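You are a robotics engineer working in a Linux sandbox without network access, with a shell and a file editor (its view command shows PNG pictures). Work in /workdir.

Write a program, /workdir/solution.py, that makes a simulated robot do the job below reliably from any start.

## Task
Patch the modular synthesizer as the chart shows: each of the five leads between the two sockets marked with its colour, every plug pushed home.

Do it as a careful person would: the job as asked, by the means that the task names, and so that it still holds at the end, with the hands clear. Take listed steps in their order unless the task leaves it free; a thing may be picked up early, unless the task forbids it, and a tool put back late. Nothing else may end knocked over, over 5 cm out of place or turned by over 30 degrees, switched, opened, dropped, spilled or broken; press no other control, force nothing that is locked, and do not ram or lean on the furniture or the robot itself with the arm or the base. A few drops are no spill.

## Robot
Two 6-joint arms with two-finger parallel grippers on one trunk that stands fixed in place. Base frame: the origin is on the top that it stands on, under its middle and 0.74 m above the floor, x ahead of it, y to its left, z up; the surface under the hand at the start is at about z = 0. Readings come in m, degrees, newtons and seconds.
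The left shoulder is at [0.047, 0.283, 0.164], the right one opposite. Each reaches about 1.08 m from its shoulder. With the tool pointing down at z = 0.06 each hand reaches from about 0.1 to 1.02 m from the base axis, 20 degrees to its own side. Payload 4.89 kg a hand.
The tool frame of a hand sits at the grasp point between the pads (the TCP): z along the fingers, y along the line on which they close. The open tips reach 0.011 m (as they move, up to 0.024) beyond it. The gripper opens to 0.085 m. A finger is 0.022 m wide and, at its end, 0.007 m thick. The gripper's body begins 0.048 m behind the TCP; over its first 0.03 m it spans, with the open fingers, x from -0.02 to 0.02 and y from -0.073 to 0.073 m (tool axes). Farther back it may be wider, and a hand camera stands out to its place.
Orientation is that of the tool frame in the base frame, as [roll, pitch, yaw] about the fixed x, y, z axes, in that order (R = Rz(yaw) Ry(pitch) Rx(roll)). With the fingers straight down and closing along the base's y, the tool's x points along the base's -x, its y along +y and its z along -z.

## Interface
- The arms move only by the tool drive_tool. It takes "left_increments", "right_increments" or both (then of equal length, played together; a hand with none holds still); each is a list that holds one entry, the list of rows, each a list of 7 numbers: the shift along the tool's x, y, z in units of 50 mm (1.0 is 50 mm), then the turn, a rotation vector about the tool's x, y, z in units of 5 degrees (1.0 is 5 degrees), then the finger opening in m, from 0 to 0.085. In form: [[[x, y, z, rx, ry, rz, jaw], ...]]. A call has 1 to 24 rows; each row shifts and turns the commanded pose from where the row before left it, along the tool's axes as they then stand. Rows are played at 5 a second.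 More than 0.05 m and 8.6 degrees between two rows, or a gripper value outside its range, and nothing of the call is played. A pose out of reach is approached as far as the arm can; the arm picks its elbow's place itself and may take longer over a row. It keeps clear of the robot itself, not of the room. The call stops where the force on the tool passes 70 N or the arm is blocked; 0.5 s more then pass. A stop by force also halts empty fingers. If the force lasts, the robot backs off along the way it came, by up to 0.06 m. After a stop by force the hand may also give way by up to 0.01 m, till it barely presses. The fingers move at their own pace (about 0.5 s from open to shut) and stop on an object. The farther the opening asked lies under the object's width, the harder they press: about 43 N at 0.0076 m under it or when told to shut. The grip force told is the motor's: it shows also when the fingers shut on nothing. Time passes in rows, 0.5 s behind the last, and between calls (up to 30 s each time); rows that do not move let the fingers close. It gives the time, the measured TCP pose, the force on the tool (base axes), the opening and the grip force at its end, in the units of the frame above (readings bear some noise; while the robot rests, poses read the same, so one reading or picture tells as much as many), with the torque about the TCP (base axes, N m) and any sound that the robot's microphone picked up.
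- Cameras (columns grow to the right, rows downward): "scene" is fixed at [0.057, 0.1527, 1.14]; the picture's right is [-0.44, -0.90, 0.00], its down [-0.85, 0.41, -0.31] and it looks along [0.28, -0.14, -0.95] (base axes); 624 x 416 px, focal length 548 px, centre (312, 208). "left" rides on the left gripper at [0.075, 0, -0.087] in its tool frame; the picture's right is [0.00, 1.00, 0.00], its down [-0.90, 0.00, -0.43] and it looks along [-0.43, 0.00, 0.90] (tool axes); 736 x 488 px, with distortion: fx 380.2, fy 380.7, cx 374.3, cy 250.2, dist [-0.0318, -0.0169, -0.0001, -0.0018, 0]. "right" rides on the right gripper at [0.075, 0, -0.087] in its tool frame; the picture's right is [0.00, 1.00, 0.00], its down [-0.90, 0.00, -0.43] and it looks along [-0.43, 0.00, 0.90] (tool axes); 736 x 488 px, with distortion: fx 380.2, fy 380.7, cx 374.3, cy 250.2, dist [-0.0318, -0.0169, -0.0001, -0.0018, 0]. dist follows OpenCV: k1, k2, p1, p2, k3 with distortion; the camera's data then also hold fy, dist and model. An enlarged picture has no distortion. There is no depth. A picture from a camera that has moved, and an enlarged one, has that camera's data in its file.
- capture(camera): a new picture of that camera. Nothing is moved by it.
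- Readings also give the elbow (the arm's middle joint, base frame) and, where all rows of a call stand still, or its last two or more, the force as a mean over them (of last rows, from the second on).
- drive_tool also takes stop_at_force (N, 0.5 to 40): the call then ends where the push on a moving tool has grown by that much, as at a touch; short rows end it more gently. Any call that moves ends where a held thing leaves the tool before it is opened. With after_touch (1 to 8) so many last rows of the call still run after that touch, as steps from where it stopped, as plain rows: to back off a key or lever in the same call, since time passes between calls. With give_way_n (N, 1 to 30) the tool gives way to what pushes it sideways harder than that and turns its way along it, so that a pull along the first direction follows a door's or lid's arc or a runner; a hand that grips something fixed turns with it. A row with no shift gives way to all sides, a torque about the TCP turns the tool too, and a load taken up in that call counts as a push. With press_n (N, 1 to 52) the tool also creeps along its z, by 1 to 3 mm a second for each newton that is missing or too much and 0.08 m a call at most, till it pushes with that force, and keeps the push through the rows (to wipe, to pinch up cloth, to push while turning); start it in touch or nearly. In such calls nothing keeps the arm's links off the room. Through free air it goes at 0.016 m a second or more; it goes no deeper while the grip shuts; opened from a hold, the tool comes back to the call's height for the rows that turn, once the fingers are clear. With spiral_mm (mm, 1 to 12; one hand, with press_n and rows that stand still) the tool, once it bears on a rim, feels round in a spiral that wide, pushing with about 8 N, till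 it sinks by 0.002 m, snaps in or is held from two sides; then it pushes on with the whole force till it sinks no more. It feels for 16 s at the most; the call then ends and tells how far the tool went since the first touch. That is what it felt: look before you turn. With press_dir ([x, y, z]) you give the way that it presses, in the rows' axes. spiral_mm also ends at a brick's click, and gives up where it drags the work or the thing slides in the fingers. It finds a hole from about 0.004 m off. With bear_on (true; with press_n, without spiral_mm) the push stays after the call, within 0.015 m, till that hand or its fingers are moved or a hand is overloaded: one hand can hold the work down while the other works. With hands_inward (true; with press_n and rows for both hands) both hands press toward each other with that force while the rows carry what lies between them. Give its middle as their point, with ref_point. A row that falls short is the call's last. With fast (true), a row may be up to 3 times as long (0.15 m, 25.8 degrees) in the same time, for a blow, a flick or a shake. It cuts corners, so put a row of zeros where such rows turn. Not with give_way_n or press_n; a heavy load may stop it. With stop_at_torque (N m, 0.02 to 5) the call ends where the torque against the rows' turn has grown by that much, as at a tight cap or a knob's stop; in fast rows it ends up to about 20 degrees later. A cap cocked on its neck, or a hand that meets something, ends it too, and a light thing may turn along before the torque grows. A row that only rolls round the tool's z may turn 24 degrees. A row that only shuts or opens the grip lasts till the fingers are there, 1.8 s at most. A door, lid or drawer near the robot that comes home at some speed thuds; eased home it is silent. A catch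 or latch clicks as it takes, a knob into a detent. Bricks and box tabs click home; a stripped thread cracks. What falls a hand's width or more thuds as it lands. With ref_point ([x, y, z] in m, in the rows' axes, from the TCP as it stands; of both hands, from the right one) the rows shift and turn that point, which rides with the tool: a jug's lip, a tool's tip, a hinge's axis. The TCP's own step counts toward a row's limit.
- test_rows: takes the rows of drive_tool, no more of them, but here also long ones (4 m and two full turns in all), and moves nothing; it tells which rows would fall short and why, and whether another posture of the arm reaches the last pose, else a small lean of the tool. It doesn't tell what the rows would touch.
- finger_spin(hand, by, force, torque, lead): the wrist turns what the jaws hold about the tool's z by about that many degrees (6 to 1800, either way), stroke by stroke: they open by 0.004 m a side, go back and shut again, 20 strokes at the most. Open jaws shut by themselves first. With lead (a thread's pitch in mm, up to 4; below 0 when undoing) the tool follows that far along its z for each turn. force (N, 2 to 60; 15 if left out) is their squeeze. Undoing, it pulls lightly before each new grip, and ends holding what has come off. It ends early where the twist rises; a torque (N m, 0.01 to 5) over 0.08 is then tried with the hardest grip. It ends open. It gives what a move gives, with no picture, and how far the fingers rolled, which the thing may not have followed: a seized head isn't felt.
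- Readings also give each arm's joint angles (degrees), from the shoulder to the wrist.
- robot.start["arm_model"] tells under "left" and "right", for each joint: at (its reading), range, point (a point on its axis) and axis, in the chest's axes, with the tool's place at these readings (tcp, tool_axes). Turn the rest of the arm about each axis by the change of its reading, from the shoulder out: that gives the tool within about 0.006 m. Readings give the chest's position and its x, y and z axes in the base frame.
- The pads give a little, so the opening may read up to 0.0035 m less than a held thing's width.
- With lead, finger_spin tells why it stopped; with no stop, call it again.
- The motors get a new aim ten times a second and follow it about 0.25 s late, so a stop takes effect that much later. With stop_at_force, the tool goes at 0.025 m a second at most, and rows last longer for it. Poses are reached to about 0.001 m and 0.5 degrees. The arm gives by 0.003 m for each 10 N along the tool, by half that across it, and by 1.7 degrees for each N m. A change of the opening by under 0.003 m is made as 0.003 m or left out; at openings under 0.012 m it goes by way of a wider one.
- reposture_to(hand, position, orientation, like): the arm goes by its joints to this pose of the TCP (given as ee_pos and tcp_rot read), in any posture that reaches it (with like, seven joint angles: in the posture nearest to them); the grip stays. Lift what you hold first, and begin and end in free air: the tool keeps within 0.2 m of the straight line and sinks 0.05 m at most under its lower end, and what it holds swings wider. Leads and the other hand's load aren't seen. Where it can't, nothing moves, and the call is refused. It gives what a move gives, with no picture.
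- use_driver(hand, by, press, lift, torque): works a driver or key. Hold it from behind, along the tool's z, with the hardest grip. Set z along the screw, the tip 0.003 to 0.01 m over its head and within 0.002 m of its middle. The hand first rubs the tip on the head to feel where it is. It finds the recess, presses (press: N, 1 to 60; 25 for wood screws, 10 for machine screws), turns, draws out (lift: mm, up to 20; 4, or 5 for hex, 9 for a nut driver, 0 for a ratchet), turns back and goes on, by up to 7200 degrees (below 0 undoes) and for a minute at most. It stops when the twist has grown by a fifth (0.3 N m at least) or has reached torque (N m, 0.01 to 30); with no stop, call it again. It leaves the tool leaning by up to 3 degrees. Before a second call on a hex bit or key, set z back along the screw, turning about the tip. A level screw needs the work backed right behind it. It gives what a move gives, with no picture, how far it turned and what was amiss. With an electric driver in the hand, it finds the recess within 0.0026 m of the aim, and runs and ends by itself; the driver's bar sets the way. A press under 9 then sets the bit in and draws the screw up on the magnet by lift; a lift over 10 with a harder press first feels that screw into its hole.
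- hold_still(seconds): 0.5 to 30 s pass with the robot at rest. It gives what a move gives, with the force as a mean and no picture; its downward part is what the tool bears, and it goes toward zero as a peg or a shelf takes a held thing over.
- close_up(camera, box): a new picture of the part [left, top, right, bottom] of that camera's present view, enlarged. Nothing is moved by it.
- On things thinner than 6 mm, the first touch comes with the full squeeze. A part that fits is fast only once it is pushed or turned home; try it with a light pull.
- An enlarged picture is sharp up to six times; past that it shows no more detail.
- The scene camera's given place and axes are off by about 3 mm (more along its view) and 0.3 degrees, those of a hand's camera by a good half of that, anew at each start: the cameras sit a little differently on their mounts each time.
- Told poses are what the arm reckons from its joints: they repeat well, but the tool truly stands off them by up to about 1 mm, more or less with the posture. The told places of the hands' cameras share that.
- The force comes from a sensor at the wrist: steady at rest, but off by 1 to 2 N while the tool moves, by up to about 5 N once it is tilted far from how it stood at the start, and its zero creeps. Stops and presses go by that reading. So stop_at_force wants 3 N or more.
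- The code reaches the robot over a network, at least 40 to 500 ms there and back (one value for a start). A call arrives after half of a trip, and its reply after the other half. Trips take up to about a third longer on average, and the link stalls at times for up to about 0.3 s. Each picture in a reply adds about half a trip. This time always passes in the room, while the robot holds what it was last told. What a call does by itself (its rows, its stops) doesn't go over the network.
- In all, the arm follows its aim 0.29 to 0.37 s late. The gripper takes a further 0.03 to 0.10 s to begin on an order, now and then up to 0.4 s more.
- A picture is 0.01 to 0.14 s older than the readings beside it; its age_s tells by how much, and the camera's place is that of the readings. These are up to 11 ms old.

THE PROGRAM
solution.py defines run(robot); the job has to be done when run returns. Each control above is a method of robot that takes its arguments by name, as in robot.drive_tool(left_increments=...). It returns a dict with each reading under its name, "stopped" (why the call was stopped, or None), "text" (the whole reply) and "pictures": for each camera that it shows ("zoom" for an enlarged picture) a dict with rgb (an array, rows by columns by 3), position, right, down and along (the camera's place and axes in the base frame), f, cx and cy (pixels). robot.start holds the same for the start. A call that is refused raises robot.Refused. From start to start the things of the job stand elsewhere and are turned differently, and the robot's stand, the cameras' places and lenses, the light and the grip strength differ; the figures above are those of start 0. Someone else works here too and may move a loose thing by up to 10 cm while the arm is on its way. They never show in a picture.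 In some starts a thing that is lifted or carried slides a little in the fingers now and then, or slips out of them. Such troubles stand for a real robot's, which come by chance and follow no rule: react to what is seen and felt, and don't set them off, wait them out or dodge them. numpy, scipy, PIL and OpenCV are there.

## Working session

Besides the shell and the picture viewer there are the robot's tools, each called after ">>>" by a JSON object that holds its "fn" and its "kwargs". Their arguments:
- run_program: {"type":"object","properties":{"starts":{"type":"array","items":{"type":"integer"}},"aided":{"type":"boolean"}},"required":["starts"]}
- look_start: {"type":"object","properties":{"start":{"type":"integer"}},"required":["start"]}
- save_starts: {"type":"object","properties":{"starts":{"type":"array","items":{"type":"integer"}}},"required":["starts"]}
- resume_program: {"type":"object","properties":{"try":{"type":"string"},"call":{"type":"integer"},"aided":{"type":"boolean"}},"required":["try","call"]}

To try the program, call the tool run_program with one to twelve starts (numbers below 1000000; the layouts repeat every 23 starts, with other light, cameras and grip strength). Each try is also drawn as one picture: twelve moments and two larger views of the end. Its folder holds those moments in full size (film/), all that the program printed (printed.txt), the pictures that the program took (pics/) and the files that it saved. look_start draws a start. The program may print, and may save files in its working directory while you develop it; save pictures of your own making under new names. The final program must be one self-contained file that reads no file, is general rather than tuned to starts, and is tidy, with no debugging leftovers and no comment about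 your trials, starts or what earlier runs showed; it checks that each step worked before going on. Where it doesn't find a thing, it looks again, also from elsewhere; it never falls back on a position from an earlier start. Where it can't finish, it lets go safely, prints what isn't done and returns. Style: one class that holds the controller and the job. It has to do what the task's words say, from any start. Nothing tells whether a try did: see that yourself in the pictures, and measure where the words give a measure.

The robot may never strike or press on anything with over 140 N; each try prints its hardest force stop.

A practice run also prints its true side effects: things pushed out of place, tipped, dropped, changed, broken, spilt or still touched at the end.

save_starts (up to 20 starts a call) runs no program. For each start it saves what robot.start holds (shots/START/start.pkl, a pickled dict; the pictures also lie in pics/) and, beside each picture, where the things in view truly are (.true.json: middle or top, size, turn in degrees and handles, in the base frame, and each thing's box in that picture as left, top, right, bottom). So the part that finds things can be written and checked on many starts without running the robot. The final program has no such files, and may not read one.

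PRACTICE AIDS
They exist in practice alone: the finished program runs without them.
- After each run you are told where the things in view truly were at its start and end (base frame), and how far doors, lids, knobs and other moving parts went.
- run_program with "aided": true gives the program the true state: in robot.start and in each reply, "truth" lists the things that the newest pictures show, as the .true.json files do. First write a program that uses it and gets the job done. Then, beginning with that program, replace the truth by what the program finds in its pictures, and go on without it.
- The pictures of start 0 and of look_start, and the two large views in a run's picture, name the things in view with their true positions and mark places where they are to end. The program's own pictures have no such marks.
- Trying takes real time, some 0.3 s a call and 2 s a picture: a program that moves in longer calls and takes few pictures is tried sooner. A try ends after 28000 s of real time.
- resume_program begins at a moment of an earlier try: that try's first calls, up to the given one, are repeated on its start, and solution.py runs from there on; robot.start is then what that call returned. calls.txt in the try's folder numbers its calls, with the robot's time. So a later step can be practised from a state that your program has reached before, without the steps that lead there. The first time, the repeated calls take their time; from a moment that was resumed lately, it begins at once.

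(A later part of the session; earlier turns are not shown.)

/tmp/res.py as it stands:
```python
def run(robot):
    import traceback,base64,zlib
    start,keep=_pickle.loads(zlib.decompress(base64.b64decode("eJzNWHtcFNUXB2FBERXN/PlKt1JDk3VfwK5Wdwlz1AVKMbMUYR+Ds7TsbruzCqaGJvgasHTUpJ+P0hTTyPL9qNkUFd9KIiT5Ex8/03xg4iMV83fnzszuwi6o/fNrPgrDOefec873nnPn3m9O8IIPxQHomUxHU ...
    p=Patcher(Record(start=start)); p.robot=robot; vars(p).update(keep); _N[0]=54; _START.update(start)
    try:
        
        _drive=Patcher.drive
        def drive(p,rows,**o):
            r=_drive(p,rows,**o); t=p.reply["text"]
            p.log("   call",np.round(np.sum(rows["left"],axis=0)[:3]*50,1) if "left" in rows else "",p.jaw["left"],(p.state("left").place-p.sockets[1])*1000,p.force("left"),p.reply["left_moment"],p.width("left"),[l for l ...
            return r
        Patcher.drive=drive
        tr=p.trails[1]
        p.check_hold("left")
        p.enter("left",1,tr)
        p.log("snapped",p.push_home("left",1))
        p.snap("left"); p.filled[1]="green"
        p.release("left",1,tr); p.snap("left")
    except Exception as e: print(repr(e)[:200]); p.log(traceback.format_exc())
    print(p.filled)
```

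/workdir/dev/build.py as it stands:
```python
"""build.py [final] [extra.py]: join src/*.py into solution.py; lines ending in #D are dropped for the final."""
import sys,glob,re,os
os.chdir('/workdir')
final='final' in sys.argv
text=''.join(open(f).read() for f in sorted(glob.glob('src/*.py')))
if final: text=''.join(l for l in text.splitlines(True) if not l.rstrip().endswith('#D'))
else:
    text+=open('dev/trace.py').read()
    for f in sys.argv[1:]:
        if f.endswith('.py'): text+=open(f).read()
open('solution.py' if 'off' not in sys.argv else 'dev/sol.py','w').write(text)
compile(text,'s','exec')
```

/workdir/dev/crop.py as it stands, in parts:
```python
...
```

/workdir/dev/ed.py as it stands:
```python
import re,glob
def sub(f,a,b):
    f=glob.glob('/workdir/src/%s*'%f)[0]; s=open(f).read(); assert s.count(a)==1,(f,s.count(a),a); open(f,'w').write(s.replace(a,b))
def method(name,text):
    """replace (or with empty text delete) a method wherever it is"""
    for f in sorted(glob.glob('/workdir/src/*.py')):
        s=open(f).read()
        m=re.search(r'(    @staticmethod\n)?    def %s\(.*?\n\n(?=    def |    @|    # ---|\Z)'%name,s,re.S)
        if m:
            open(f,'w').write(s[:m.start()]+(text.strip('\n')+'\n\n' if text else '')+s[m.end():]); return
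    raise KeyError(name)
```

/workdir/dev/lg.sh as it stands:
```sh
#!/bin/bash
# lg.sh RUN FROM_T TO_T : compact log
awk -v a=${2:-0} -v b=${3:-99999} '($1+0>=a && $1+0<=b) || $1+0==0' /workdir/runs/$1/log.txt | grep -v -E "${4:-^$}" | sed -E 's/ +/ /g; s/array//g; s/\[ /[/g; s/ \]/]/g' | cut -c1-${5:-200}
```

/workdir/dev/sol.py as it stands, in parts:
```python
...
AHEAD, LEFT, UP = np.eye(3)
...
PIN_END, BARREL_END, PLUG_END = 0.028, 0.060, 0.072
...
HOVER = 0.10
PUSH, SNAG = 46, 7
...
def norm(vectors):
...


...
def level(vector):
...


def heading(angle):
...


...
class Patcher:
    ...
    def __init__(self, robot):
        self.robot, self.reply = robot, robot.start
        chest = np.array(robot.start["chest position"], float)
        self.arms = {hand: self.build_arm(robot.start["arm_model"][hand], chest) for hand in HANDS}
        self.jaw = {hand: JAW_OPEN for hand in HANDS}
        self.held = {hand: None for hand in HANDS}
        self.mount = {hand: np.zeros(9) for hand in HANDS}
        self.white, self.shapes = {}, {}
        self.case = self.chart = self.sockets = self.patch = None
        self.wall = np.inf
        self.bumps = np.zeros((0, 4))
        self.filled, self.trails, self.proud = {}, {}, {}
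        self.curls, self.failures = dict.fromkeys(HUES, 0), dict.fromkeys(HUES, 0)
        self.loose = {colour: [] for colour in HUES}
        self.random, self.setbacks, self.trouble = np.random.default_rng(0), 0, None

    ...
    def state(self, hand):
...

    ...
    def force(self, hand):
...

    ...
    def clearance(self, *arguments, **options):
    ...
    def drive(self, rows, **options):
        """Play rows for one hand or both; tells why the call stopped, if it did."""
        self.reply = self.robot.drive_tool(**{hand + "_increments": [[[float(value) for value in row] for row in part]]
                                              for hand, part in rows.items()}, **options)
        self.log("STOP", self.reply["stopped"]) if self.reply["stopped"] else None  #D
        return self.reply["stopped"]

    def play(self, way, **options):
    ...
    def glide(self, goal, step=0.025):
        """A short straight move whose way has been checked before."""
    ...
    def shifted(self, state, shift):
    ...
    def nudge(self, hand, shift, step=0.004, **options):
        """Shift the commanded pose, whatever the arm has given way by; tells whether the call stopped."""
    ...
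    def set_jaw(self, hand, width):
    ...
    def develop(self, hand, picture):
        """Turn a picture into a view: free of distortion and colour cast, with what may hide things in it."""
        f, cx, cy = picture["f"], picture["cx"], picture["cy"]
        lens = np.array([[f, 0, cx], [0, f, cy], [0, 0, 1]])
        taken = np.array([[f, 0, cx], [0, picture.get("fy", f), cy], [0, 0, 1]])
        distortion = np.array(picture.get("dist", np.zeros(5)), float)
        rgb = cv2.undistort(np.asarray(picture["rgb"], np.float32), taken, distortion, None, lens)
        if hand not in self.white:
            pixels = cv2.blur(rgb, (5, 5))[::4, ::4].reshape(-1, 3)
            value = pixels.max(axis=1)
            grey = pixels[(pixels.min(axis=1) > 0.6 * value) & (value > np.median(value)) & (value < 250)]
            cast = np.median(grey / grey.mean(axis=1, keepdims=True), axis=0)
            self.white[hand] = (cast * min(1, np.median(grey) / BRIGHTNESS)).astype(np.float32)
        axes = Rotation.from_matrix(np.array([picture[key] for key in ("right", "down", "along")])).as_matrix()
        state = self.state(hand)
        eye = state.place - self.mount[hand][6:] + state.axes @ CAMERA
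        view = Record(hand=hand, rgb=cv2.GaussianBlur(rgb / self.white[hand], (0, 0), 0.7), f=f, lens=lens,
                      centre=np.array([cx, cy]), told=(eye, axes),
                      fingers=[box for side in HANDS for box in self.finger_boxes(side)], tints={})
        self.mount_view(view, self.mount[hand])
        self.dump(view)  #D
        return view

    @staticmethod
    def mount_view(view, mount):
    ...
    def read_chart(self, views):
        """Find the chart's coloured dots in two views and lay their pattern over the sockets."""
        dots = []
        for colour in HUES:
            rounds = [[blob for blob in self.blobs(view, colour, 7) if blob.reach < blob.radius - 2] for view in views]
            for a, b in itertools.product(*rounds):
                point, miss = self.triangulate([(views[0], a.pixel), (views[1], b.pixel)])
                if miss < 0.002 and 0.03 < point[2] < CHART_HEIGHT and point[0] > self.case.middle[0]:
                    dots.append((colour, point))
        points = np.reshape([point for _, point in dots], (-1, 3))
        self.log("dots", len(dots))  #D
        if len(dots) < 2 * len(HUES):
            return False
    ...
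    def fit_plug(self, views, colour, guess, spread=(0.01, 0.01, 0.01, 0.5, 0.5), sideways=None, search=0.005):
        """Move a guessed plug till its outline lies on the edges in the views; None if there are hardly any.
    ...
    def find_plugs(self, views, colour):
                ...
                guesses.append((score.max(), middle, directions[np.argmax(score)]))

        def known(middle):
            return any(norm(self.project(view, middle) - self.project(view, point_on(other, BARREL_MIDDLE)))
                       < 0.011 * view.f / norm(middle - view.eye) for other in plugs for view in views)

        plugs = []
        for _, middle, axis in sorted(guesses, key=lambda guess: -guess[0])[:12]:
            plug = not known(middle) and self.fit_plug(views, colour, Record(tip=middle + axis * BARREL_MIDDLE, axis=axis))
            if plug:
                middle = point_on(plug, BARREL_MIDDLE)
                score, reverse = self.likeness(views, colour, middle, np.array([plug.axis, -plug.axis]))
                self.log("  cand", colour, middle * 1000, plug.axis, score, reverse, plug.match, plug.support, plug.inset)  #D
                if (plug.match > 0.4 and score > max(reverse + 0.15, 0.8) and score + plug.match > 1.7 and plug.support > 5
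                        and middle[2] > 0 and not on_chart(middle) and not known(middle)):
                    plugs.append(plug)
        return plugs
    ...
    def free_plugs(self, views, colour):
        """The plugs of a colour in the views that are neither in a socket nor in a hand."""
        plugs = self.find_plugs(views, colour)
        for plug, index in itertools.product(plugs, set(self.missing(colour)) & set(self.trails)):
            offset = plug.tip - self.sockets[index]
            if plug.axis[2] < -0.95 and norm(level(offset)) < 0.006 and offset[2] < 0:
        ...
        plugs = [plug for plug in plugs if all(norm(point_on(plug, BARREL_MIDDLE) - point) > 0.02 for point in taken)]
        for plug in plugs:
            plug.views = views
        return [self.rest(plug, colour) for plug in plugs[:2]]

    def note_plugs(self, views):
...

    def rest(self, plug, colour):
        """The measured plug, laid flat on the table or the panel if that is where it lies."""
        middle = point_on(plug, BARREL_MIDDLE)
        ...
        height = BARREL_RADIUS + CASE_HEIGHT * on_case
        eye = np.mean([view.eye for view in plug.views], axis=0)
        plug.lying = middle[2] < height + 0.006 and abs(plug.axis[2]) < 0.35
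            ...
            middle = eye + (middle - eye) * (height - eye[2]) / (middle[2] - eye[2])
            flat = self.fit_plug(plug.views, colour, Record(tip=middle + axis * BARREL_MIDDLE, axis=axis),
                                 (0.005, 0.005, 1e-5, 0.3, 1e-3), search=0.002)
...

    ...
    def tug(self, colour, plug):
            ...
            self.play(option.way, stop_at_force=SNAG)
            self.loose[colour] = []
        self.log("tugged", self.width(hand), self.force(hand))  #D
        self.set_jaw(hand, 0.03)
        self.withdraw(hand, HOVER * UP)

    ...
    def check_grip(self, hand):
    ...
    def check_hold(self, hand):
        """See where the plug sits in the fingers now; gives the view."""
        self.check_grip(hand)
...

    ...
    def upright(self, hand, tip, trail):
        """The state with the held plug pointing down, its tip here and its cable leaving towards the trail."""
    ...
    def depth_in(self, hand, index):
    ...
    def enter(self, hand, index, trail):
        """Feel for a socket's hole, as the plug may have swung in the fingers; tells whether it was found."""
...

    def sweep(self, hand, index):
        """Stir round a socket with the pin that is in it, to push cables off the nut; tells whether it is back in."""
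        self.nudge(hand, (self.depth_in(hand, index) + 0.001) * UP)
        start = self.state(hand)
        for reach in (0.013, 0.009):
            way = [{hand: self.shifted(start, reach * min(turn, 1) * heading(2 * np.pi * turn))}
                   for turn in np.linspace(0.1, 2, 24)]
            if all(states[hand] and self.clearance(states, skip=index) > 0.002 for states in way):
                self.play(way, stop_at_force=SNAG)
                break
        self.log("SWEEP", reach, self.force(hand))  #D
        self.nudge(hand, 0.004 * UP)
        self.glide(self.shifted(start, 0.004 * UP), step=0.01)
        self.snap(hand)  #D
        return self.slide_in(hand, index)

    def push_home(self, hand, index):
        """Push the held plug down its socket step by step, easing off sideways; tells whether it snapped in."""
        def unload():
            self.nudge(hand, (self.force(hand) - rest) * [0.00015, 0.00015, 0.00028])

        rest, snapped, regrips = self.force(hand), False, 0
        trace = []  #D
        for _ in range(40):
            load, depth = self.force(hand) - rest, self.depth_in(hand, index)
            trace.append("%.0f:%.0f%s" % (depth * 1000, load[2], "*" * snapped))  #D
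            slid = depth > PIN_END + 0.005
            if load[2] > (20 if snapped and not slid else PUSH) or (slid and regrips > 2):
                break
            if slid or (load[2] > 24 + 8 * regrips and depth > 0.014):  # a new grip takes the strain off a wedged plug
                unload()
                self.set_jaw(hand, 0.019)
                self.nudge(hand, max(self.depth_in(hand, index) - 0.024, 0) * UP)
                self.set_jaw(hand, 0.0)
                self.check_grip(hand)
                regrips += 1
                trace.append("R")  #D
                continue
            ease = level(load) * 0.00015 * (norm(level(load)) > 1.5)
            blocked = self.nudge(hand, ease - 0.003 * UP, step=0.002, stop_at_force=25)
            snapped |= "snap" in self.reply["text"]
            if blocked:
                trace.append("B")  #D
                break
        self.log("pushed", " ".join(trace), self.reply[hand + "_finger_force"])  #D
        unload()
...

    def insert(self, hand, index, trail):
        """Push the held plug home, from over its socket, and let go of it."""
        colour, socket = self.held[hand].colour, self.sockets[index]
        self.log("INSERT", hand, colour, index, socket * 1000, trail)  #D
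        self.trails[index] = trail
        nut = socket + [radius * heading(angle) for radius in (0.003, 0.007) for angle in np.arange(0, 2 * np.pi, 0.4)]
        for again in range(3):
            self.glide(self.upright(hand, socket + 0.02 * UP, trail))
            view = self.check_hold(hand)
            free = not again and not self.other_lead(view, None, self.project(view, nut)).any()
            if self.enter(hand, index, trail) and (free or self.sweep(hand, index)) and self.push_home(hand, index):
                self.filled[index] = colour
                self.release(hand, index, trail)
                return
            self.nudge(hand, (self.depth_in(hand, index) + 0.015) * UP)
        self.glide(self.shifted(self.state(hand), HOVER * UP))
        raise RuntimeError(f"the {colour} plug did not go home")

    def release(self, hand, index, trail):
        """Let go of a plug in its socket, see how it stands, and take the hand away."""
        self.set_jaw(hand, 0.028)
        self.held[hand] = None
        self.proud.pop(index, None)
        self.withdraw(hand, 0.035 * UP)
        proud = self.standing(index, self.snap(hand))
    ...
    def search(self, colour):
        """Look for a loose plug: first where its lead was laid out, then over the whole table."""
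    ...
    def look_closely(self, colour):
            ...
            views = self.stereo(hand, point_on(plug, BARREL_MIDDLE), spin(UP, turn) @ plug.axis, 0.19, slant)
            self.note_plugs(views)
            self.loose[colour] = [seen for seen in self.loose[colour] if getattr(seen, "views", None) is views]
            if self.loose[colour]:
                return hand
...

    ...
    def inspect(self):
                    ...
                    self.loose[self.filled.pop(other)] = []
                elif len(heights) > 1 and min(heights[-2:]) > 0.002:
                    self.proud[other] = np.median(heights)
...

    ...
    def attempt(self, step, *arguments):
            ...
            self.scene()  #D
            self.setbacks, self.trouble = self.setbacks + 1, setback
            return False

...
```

```bash
cd /workdir; cat > /tmp/e.py <<'E'
from ed import *
method('sweep','''
    def sweep(self, hand, index):
        """Stir round a socket with the pin that is in it, to push cables off the nut."""
        self.nudge(hand, (self.depth_in(hand, index) + 0.002) * UP)
        start = self.state(hand)
        for reach in (0.014, 0.01):
            way = [{hand: self.shifted(start, reach * min(turn, 1) * heading(2 * np.pi * turn))}
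                   for turn in np.linspace(0.1, 2, 24)]
            if all(states[hand] and self.clearance(states, skip=index) > 0.002 for states in way):
                self.play(way, stop_at_force=SNAG)
                break
        self.log("SWEEP", reach, self.force(hand))  #D

    def regrip(self, hand, index):
        """Take a new hold of a plug that stands in a socket, as it may be wedged or have slid in the fingers."""
        place = self.state(hand).place + max(self.depth_in(hand, index) - 0.024, 0) * UP
        self.set_jaw(hand, 0.019)
        for _ in range(2):
            self.nudge(hand, place - self.state(hand).place)
        self.set_jaw(hand, 0.0)
        self.check_grip(hand)
''')
method('push_home','''
    def push_home(self, hand, index):
        """Push the held plug down its socket step by step, easing off sideways; tells whether it snapped in."""
        def unload():
            self.nudge(hand, (self.force(hand) - rest) * [0.00015, 0.00015, 0.00028])

        rest, regrips, self.snapped = self.force(hand), 0, False
        trace = []  #D
        for _ in range(40):
            load, depth = self.force(hand) - rest, self.depth_in(hand, index)
            trace.append("%.0f:%.0f%s" % (depth * 1000, load[2], "*" * self.snapped))  #D
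            stands, slid = depth > PIN_END / 2, depth > PIN_END + 0.005
            enough = 20 if self.snapped and not slid else PUSH if stands else 30
            if load[2] > enough or (slid and regrips > 2):
                break
            if slid or (stands and load[2] > 24 + 8 * regrips):
                unload()
                self.regrip(hand, index)
                regrips += 1
                trace.append("R")  #D
                continue
            ease = level(load) * 0.00015 * (norm(level(load)) > 1.5)
            if self.nudge(hand, ease - 0.003 * UP, step=0.002, stop_at_force=25):
                trace.append("B")  #D
                break
        self.log("pushed", " ".join(trace), self.reply[hand + "_finger_force"])  #D
        unload()
        return self.snapped
''')
method('insert','''
    def insert(self, hand, index, trail):
        """Push the held plug home, from over its socket, and let go of it. A cable under its barrel jams it."""
        colour, socket, jammed = self.held[hand].colour, self.sockets[index], False
        self.log("INSERT", hand, colour, index, socket * 1000, trail)  #D
        self.trails[index] = trail
        for _ in range(5):
            self.glide(self.upright(hand, socket + 0.02 * UP, trail))
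            self.check_hold(hand)
            if not self.enter(hand, index, trail):
                break
            if jammed:
                self.sweep(hand, index)
            elif self.push_home(hand, index):
                self.filled[index] = colour
                self.release(hand, index, trail)
                return
            jammed = self.depth_in(hand, index) > 0.02
            if jammed:
                self.regrip(hand, index)
            self.nudge(hand, (self.depth_in(hand, index) + 0.018) * UP)
        self.glide(self.shifted(self.state(hand), HOVER * UP))
        raise RuntimeError(f"the {colour} plug did not go home")
''')
sub('6','''; gives the view."""''','''."""''')
sub('6','''        return view

''','''
''')
sub('3','''        return self.reply["stopped"]
''','''        self.snapped |= "snap" in self.reply["text"]
        return self.reply["stopped"]
''')
sub('1','''        self.filled, self.trails, self.proud = {}, {}, {}
''','''        self.filled, self.trails, self.proud = {}, {}, {}
        self.snapped, self.pressed = False, set()
''')
sub('6','''        self.push_home(hand, index)
        self.release(hand, index, trail)
''','''        self.push_home(hand, index)
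        self.pressed.add(index)
        self.release(hand, index, trail)
''')
sub('6','''        self.trails[index] = trail
''','''        self.trails[index] = trail
        self.pressed.discard(index)
''')
sub('7','''                elif len(heights) > 1 and min(heights[-2:]) > 0.002:''','''                elif len(heights) > 1 and min(heights[-2:]) > (0.004 if other in self.pressed else 0.002):''')
sub('7','self.setbacks + 1, setback','self.setbacks + 1, str(setback)')
sub('5','''        for plug in plugs:
            plug.views = views
        return [self.rest(plug, colour) for plug in plugs[:2]]''','''        return [self.rest(views, colour, plug) for plug in plugs[:2]]''')
sub('6','def rest(self, plug, colour):','def rest(self, views, colour, plug):')
sub('6','for view in plug.views]','for view in views]')
sub('6','self.fit_plug(plug.views,','self.fit_plug(views,')
sub('7','''            self.note_plugs(views)
            self.loose[colour] = [seen for seen in self.loose[colour] if getattr(seen, "views", None) is views]
''','''            self.loose[colour] = []
            self.note_plugs(views)
''')
E
dev/py /tmp/e.py; grep -n "views" src/6* | grep plug.views; dev/py dev/resume.py 038_start94 54 'p.insert("left",1,p.trails[1])'
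```

```text
46:            flat = self.fit_plug(views, colour, Record(tip=middle + axis * BARREL_MIDDLE, axis=axis),
203:        seen = self.fit_plug(views, colour, plug, (0.005, 0.002, 0.004, 0.03, 0.15), state.axes[:, 1])
350 823.6 s capture
```

>>> {"fn": "resume_program", "kwargs": {"try": "runs/038_start94", "call": 350}}

```text
start 94: the program ran to its end; ended at 902 s after 61 calls; force stops 0; side effects: none; picture: runs/040_start94/film.png
truly, at the start (base frame, m): yellow patch lead middle [0.405, 0.419, 0.003]; yellow patch plug middle [0.419, 0.29, 0.007], turned 168.0 degrees; blue patch lead middle [0.233, -0.415, 0.003]; blue patch plug middle [0.211, -0.287, 0.007], turned -141.0 degrees; green patch lead middle [0.553, 0.382, 0.003]; green patch plug middle [0.526, 0.255, 0.007], turned 127.0 degrees; green patch plug middle [0.574, 0.254, 0.007], turned 145.0 degrees; purple patch lead middle [0.523, -0.445, 0.003]; purple patch plug middle [0.432, -0.352, 0.007], turned 11.0 degrees; purple patch plug middle [0.472, -0.325, 0.007], turned 16.0 degrees; patch chart middle [0.628, -0.029, 0.133], turned -87.0 degrees
truly, at the end (base frame, m): red patch lead middle [0.27, 0.351, 0.003]; red patch plug middle [0.204, 0.239, 0.007], turned 13.0 degrees; red patch plug middle [0.249, 0.223, 0.007], turned 148.0 degrees; yellow patch lead middle [0.405, 0.419, 0.003]; blue patch lead middle [0.233, -0.415, 0.003]; blue patch plug middle [0.166, -0.304, 0.007], turned 11.0 degrees; blue patch plug middle [0.211, -0.287, 0.007], turned -141.0 degrees; green patch lead middle [0.355, -0.117, 0.102]; green patch plug middle [0.387, -0.163, 0.068], turned -69.0 degrees; purple patch lead middle [0.358, -0.186, 0.106]; purple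 patch plug middle [0.337, -0.163, 0.066], turned 85.0 degrees; patch chart middle [0.628, -0.029, 0.133], turned -87.0 degrees
{0: 'purple', 3: 'purple', 5: 'green', 1: 'green'}
```

```bash
cd /workdir; dev/lg.sh 040_start94 0 9999 'cand|STOP| at |jaw' 250; python3 dev/build.py off; dev/py dev/crop.py 040_start94 55:1 56:1
```

```text
 823.4 INSERT left green 1 [387.27 -162.49 59.67] [-0.87 0.5 0.]
 825.0 snap v055_l
 825.0 hold [(0.76, 12, 6, ([-0.2, 0.3, 0.])), (0.82, 13, 6, ([-0.4, 0.2, 0.8])), (0.82, 13, 6, ([0.1, 0.3, -0.9]))]
 826.6 probe 1.300 0.000
 830.0 slide [-0.69 0.12 -3.85] [0. 0.1 0.1]
 831.0 slide [-1.27 0.08 -5.13] [-2.5 1.1 0.9]
 831.9 slide [-1.27 0.31 -6.75] [-0.9 0.3 0.2]
 832.8 slide [-1.27 0.31 -8.45] [-0.5 -0.1 0.5]
 886.6 pushed 8:0 11:0 13:5 15:5 18:6 19:8 20:13 21:18 24:16 27:17 28:22 28:28 R 24:0 24:6 24:15 24:21 24:28 25:33 R 24:-1 24:7 24:14 24:20 24:27 25:32 27:36 27:39 35:30 R 24:-0 24:6 24:14 24:20 24:27 24:31 26:34 27:37 34:29* 32.100
 892.0 snap v056_l
 892.0 standing 1 (0.85, 22, 6, ([-0.42, -0.77, 1.05]))
```

View /workdir/pics/a.png

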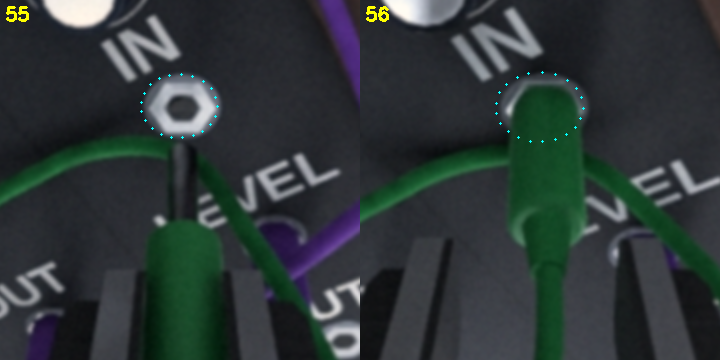

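```bash
cd /workdir; cat > /tmp/a.py <<'E'
import glob,re,collections,numpy as np
rows=[]
for f in glob.glob('runs/0[234][0-9]_start*/log.txt'):
    if not re.search(r'/(022|025|030|038|037|039|040)_',f): continue
    for l in open(f):
        if ' pushed ' in l:
            toks=l.split()[2:-1]
            if not toks[0][:toks[0].index(':')].isdigit() or int(toks[0].split(':')[0])>15: continue
            first=next((i for i,t in enumerate(toks) if '*' in t),None)
            pre=[tuple(map(int,re.match(r'(-?\d+):(-?\d+)',t).groups())) for t in toks[:first] if ':' in t]
            plateau=max([b for a,b in pre if a<=23],default=0)
            late=max([b for a,b in pre if a>23],default=0)
            snapd=int(toks[first].split(':')[0]) if first else None
            rows.append((late-plateau,late,f.split('/')[1],first is not None,snapd,' '.join(toks)))
print(sorted(collections.Counter(r[0] for r in rows if r[3]).items()))
print(sorted(collections.Counter(r[1] for r in rows if r[3]).items()))
print(sorted(collections.Counter(r[4] for r in rows if r[3]).items()))
for r in sorted(rows,key=lambda r:-r[0])[:34]: print(r[0],r[2],r[3],r[5][:125])
E
python3 /tmp/a.py
```

```text
[(-22, 1), (-19, 1), (-18, 1), (-17, 1), (-12, 1), (-11, 2), (-10, 1), (-9, 5), (-8, 3), (-7, 9), (-6, 24), (-5, 22), (-4, 43), (-3, 56), (-2, 62), (-1, 80), (0, 106), (1, 37), (2, 7), (8, 1), (21, 1), (29, 1)]
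[(0, 5), (4, 1), (6, 1), (7, 5), (8, 17), (9, 41), (10, 59), (11, 34), (12, 50), (13, 28), (14, 52), (15, 53), (16, 61), (17, 29), (18, 17), (19, 8), (20, 1), (22, 1), (38, 1), (39, 1)]
[(23, 1), (26, 4), (27, 20), (28, 77), (29, 168), (30, 150), (31, 38), (32, 4), (34, 2), (39, 1)]
32 038_start92 False 8:0 10:2 13:2 15:3 17:7 19:9 22:9 24:12 24:19 25:25 R 27:-2 27:6 27:14 28:21 28:26 29:33 R 29:-3 29:8 29:13 29:20 30:28 30:34
29 022_start24 True 9:0 11:1 14:2 17:3 19:6 21:9 23:8 25:10 26:16 27:22 28:29 R 26:-1 27:16 27:23 28:30 29:36 R 27:0 28:18 28:26 29:31 30:38 36:2
29 030_start70 False 9:0 10:6 12:9 15:8 15:15 18:15 19:19 23:16 26:19 26:25 R 26:1 26:7 26:18 27:22 27:30 28:38 R 27:-0 27:9 27:18 27:25 28:32 28:
29 030_start70 False 7:0 9:3 11:6 14:6 17:7 17:12 18:17 19:23 24:19 25:22 26:30 R 26:0 26:10 26:18 26:26 26:32 27:40 R 27:0 27:9 27:18 27:27 28:34
28 030_start70 False 9:0 11:3 13:7 16:5 18:9 19:14 20:18 23:18 26:18 27:24 27:30 R 26:3 26:10 27:18 27:26 27:32 28:36 R 27:2 27:9 27:18 27:25 28:3
27 037_start70 False 9:0 10:4 13:5 16:5 17:10 18:15 19:20 23:17 25:20 26:25 R 27:0 27:7 27:16 27:22 28:30 28:35 R 28:2 28:10 28:18 28:24 28:31 29:
26 039_start94 False 7:0 10:1 12:4 13:8 17:6 18:9 19:12 20:18 23:17 26:16 27:22 27:26 R 28:0 28:7 28:14 28:21 28:27 29:33 R 30:0 30:7 30:14 30:22 
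26 030_start70 False 9:0 10:3 13:3 16:3 17:8 18:13 19:18 23:16 25:18 25:23 26:31 R 27:-0 27:8 27:16 27:24 28:29 28:35 R 28:-2 28:8 28:16 28:23 29:
24 022_start31 False 8:0 9:6 11:10 15:-1 18:-7 19:17 21:-5 21:-2 25:-8 26:22 27:2 30:-14 30:0 32:-7 33:-2 33:22 33:0 33:2 33:10 33:26 R 32:-4 33:5
23 038_start94 False 10:0 11:1 13:6 16:5 19:6 20:10 20:15 21:20 26:15 27:20 28:26 R 28:-1 28:6 28:14 28:20 28:27 29:33 R 30:-0 30:6 30:13 30:20 30
22 030_start70 False 9:0 11:4 13:4 16:4 17:9 19:14 19:19 24:15 26:19 27:22 27:29 R 28:-2 28:6 28:14 29:21 30:26 30:33 R 28:-2 28:8 28:13 28:21 28:
21 040_start94 True 8:0 11:0 13:5 15:5 18:6 19:8 20:13 21:18 24:16 27:17 28:22 28:28 R 24:0 24:6 24:15 24:21 24:28 25:33 R 24:-1 24:7 24:14 24:20
8 030_start70 True 7:0 9:4 12:2 15:4 15:8 17:13 20:13 23:14 25:16 26:22 26:28*
2 022_start32 True 9:0 12:4 14:4 17:4 19:7 19:12 22:12 25:14 27:14 30:14* 30:20* 30:26*
2 030_start69 True 8:0 11:1 13:3 16:3 18:5 20:8 23:9 25:11 28:10 31:11* 31:20*
2 030_start77 True 8:0 11:1 14:1 16:3 18:6 21:7 23:7 26:9 29:6* 29:13* 29:20* 29:26*
2 038_start103 True 8:0 10:3 13:3 15:3 16:7 18:9 21:9 24:11 27:10 29:12* 29:19* 29:26*
2 025_start50 True 8:0 10:3 12:4 15:3 17:9 19:10 21:12 24:12 26:14 29:16* 29:24*
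2 025_start50 True 9:0 11:3 13:3 17:4 19:6 20:10 23:10 26:12 29:9* 30:15* 30:25*
2 025_start47 True 7:0 11:0 12:2 15:4 17:4 20:7 21:10 24:12 27:12 29:12 31:14* 31:20*
1 030_start80 True 9:0 11:3 13:3 16:4 17:9 20:9 23:9 25:10 29:9* 29:18* 29:25*
1 030_start80 True 7:0 10:1 12:4 14:4 17:4 18:7 20:10 23:11 25:12 28:12 30:13* 30:19* 30:26*
1 030_start76 True 9:0 11:3 14:3 17:4 19:7 21:9 24:9 26:10 29:10* 30:15* 30:22*
1 030_start76 True 9:0 12:3 14:3 17:4 18:8 20:10 23:9 26:11 29:9* 30:15* 30:23*
1 025_start56 True 9:0 11:3 14:3 17:4 17:9 19:13 22:12 24:12 27:14 29:16* 29:23*
1 025_start56 True 9:0 10:2 12:5 15:5 18:6 19:12 20:16 23:15 26:16 28:17 31:18* 31:27*
1 022_start29 True 9:0 11:2 14:4 17:4 19:6 20:11 22:13 25:12 27:14 31:14* 31:20* 31:26*
1 038_start95 True 9:0 11:3 14:4 16:4 18:6 19:10 22:9 25:10 28:11 30:15* 30:20* 30:27*
1 038_start95 True 9:0 11:2 15:3 17:4 18:8 19:12 22:12 25:13 28:13 30:15* 30:23*
1 030_start73 True 7:0 9:2 12:3 15:4 16:8 18:9 20:10 23:11 26:12 28:13* 28:19* 29:26*
1 038_start92 True 9:0 11:2 14:3 17:3 18:7 19:9 23:9 25:10 29:8* 30:14* 30:21*
1 030_start78 True 9:0 11:2 13:5 16:4 17:8 20:11 23:11 25:11 28:12 31:12* 31:18* 31:25*
1 025_start55 True 9:0 11:3 14:2 16:2 18:6 19:9 22:10 24:11 27:10 29:12* 29:20* 29:26*
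1 030_start71 True 9:0 11:2 12:7 15:7 19:7 20:10 21:12 24:13 27:13 30:13* 32:16* 32:24*
```

```bash
cd /workdir; cat > /tmp/e.py <<'E'
from ed import *
method('push_home','''
    def push_home(self, hand, index, friction=0):
        """Push the held plug down its socket step by step, easing off sideways; tells whether it snapped in.

        Where the last stretch takes more than the socket's friction, a cable is under the barrel: it gives up then.
        """
        def unload():
            self.nudge(hand, (self.force(hand) - rest) * [0.00015, 0.00015, 0.00028])

        rest, regrips, self.snapped = self.force(hand), 0, False
        spare = 5 if self.failures[self.held[hand].colour] < 5 else PUSH
        trace = []  #D
        for _ in range(40):
            load, depth = self.force(hand) - rest, self.depth_in(hand, index)
            trace.append("%.0f:%.0f%s" % (depth * 1000, load[2], "*" * self.snapped))  #D
            stands, slid = depth > PIN_END / 2, depth > PIN_END + 0.005
            if depth < PIN_END - 0.0045:
                friction = max(friction, load[2])
            enough = 20 if self.snapped else min(friction + spare, PUSH if stands else 30)
            if load[2] > enough or (slid and regrips > 2):
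                break
            if slid or (stands and load[2] > 24 + 8 * regrips):
                unload()
                self.regrip(hand, index)
                regrips += 1
                trace.append("R")  #D
                continue
            ease = level(load) * 0.00015 * (norm(level(load)) > 1.5)
            if self.nudge(hand, ease - 0.003 * UP, step=0.002, stop_at_force=25):
                trace.append("B")  #D
                break
        self.log("pushed", " ".join(trace), self.reply[hand + "_finger_force"])  #D
        unload()
        return self.snapped
''')
sub('6','''        self.push_home(hand, index)
        self.pressed''','''        self.push_home(hand, index, friction=22)
        self.pressed''')
sub('6',''' and let go of it. A cable under its barrel jams it."""''',''' and let go of it."""''')
E
dev/py /tmp/e.py; dev/py dev/resume.py 038_start94 54 'p.insert("left",1,p.trails[1])'; grep -B22 '25:25 R 27:-2' runs/038_start92/log.txt | grep -E 'INSERT|snap'; grep -B22 '26:16 27:22 28:29 R' runs/022_start24/log.txt | grep -E 'INSERT|snap'
```

```text
350 823.6 s capture

1482.5 INSERT right yellow 4 [387.28 -89.87  60.72] [-0.34 -0.94  0.  ]
1486.9 snap v088_r
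 947.0 INSERT right green 2 [ 386.16 -162.27   60.4 ] [ 0.77 -0.64  0.  ]
 951.1 snap v044_r
```

>>> {"fn": "resume_program", "kwargs": {"try": "runs/038_start94", "call": 350}}

```text
start 94: the program ran to its end; ended at 951 s after 88 calls; force stops 0; side effects: none; picture: runs/041_start94/film.png
truly, at the start (base frame, m): yellow patch lead middle [0.405, 0.419, 0.003]; yellow patch plug middle [0.419, 0.29, 0.007], turned 168.0 degrees; blue patch lead middle [0.233, -0.415, 0.003]; blue patch plug middle [0.211, -0.287, 0.007], turned -141.0 degrees; green patch lead middle [0.553, 0.382, 0.003]; green patch plug middle [0.526, 0.255, 0.007], turned 127.0 degrees; green patch plug middle [0.574, 0.254, 0.007], turned 145.0 degrees; purple patch lead middle [0.523, -0.445, 0.003]; purple patch plug middle [0.432, -0.352, 0.007], turned 11.0 degrees; purple patch plug middle [0.472, -0.325, 0.007], turned 16.0 degrees; patch chart middle [0.628, -0.029, 0.133], turned -87.0 degrees
truly, at the end (base frame, m): red patch lead middle [0.27, 0.351, 0.003]; red patch plug middle [0.204, 0.239, 0.007], turned 13.0 degrees; red patch plug middle [0.249, 0.223, 0.007], turned 148.0 degrees; yellow patch lead middle [0.405, 0.419, 0.003]; blue patch lead middle [0.233, -0.415, 0.003]; blue patch plug middle [0.166, -0.304, 0.007], turned 11.0 degrees; blue patch plug middle [0.211, -0.287, 0.007], turned -141.0 degrees; green patch lead middle [0.359, -0.114, 0.101]; green patch plug middle [0.387, -0.163, 0.066], turned -71.0 degrees; purple patch lead middle [0.358, -0.183, 0.1]; purple patch plug middle [0.337, -0.163, 0.066], turned 85.0 degrees; patch chart middle [0.628, -0.029, 0.133], turned -87.0 degrees
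{0: 'purple', 3: 'purple', 5: 'green', 1: 'green'}
```

```bash
cd /workdir; ls; ls runs | tail -30; wc -l src/*.py; tail -50 runs/041_start94/log.txt | cut -c1-200
```

```text
dev
pics
runs
shots
solution.py
src
start0
030_start71
030_start72
030_start73
030_start74
030_start75
030_start76
030_start77
030_start78
030_start79
030_start80
036_start0
036_start1
036_start2
036_start3
037_start70
038_start100
038_start101
038_start102
038_start103
038_start74
038_start92
038_start93
038_start94
038_start95
038_start96
038_start98
038_start99
039_start94
040_start94
041_start94
   137 src/0_head.py
    27 src/1_init.py
   131 src/2_arms.py
   248 src/3_motion.py
   405 src/4_pictures.py
   109 src/5_looking.py
   554 src/6_hands.py
   191 src/7_job.py
     3 src/9_run.py
  1805 total
 823.4 INSERT left green 1 [ 387.27 -162.49   59.67] [-0.87  0.5   0.  ]
 825.0   at left [ 390.53 -164.94  145.52] err [ 0.63 -0.93 -0.16] 0.210 F [-0.7 -0.8  0.4] w 0.014 j [  47.   34.   72.   92.   86. -163.] D 108
 825.0 snap v055_l
 825.0 hold [(0.82, 13, 6, array([-0.2,  0.3, -0. ])), (0.82, 13, 6, array([-0.4,  0.2,  0.7])), (0.82, 13, 6, array([ 0.2,  0.2, -1. ]))]
 826.8   at left [ 390.63 -164.14  136.12] err [0.17 0.2  0.59] 0.141 F [-1.2 -0.6  1. ] w 0.014 j [  47.   36.   71.   91.   85. -164.] D 111
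 826.8 probe 1.300 0.000
 830.4    slide [-0.95  0.   -8.87] [-3.3  0.   1.5]
 844.0   jaw left 0.019 0.019 0.100 [-0.6 -0.7  1.3]
 847.1   jaw left 0.000 0.014 33.100 [-0.4 -0.5  1.1]
 851.5 pushed 9:0 11:2 12:6 15:6 17:9 17:15 19:19 21:21 25:16 27:20 28:26 R 24:-1 24:6 24:12 24:20 25:27 33.200
 854.2   jaw left 0.019 0.019 0.100 [-0.8 -0.4  0.7]
 857.3   jaw left 0.000 0.014 32.500 [-0.7 -0.1  0.7]
 861.5   at left [ 390.53 -163.94  145.22] err [ 0.07  0.4  -0.31] 0.300 F [-0.9 -0.3  0.5] w 0.014 j [  47.   35.   70.   90.   85. -164.] D 108
 861.5 snap v056_l
 861.5 hold [(0.76, 12, 6, array([1. , 0.3, 2.5])), (0.71, 11, 6, array([0.7, 0.2, 3.5])), (0.72, 12, 6, array([1.3, 0.4, 1.6]))]
 863.0   at left [ 391.23 -164.54  138.22] err [ 0.63 -0.12  0.95] 0.194 F [-0.9 -0.2  0.4] w 0.014 j [  47.   37.   69.   88.   84. -164.] D 111
 863.0 probe 1.300 0.000
 866.6    slide [-0.55 -0.11 -8.85] [-0.7 -0.5  0.9]
 874.8 SWEEP 0.014 [-1.2 -0.9  0.7]
 877.9   at left [ 390.83 -164.14  147.52] err [0.23 0.28 0.25] 0.285 F [-1.  -0.7  0.4] w 0.014 j [  47.   36.   68.   87.   84. -164.] D 108
 877.9 snap v057_l
 877.9 hold [(0.65, 10, 6, array([-0. ,  0.5,  0.1])), (0.71, 11, 6, array([-0.2,  0.3,  1. ])), (0.61, 10, 6, array([ 0.3,  0.5, -0.9]))]
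 879.5   at left [ 392.03 -165.24  137.92] err [ 0.63 -0.36 -0.16] 0.118 F [-0.6 -1.3  0.8] w 0.014 j [  47.   38.   67.   86.   84. -164.] D 110
 879.5 probe 1.300 0.000
 882.9    slide [ 0.2  -0.46 -8.24] [-2.3 -0.7  1.5]
 893.9 pushed 8:0 10:4 12:8 14:11 14:16 18:13 20:16 21:21 26:16 27:19 27:26 32.900
 896.5   jaw left 0.019 0.019 0.000 [-0.9 -0.6  1.3]
 899.6   jaw left 0.000 0.014 32.700 [-0.7 -1.1  1.3]
 903.8   at left [ 391.53 -165.34  147.42] err [ 0.13 -0.46 -0.66] 0.376 F [-1.1 -0.2  0.7] w 0.014 j [  47.   37.   66.   84.   84. -164.] D 107
 903.8 snap v058_l
 903.8 hold [(0.7, 13, 6, array([0.9, 0.7, 1.3])), (0.7, 13, 6, array([0.6, 0.7, 2.2])), (0.58, 10, 6, array([1. , 0.6, 0.3]))]
 905.4   at left [ 391.93 -163.74  139.32] err [ 0.08  1.4  -0.09] 0.365 F [-0.9 -0.7  0.5] w 0.014 j [  47.   38.   66.   84.   84. -165.] D 110
 905.4 probe 1.300 0.000
 908.8    slide [ 0.41 -0.5  -8.62] [0.7 0.  2.2]
 916.9 SWEEP 0.014 [-0.7 -1.   0.7]
 920.0   at left [ 391.83 -164.74  149.12] err [-0.02  0.4  -0.29] 0.325 F [-0.9 -0.2  0.4] w 0.014 j [  47.   38.   64.   82.   84. -164.] D 106
 920.0 snap v059_l
 920.0 hold [(0.68, 12, 6, array([ 0.2,  0.6, -0. ])), (0.7, 13, 6, array([0.1, 0.7, 0.8])), (0.68, 12, 6, array([ 0.4,  0.7, -0.8]))]
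 921.6   at left [ 392.53 -166.14  140.02] err [-0.06 -0.57  0.04] 0.328 F [-0.9 -0.4  1.1] w 0.014 j [  46.   40.   64.   81.   83. -165.] D 109
 921.6 probe 1.300 0.000
 925.2    slide [ 0.18 -0.56 -9.24] [-0.1 -0.2  1.9]
 936.2 pushed 9:0 10:4 12:8 16:6 16:14 19:13 20:18 25:13 27:14 30:14* 30:21* 32.700
 938.8   jaw left 0.028 0.028 0.000 [-1.2 -1.2  1.3]
 941.4 snap v060_l
 941.4 standing 1 (0.85, 22, 6, array([-0.37, -0.63, -0.09]))
```

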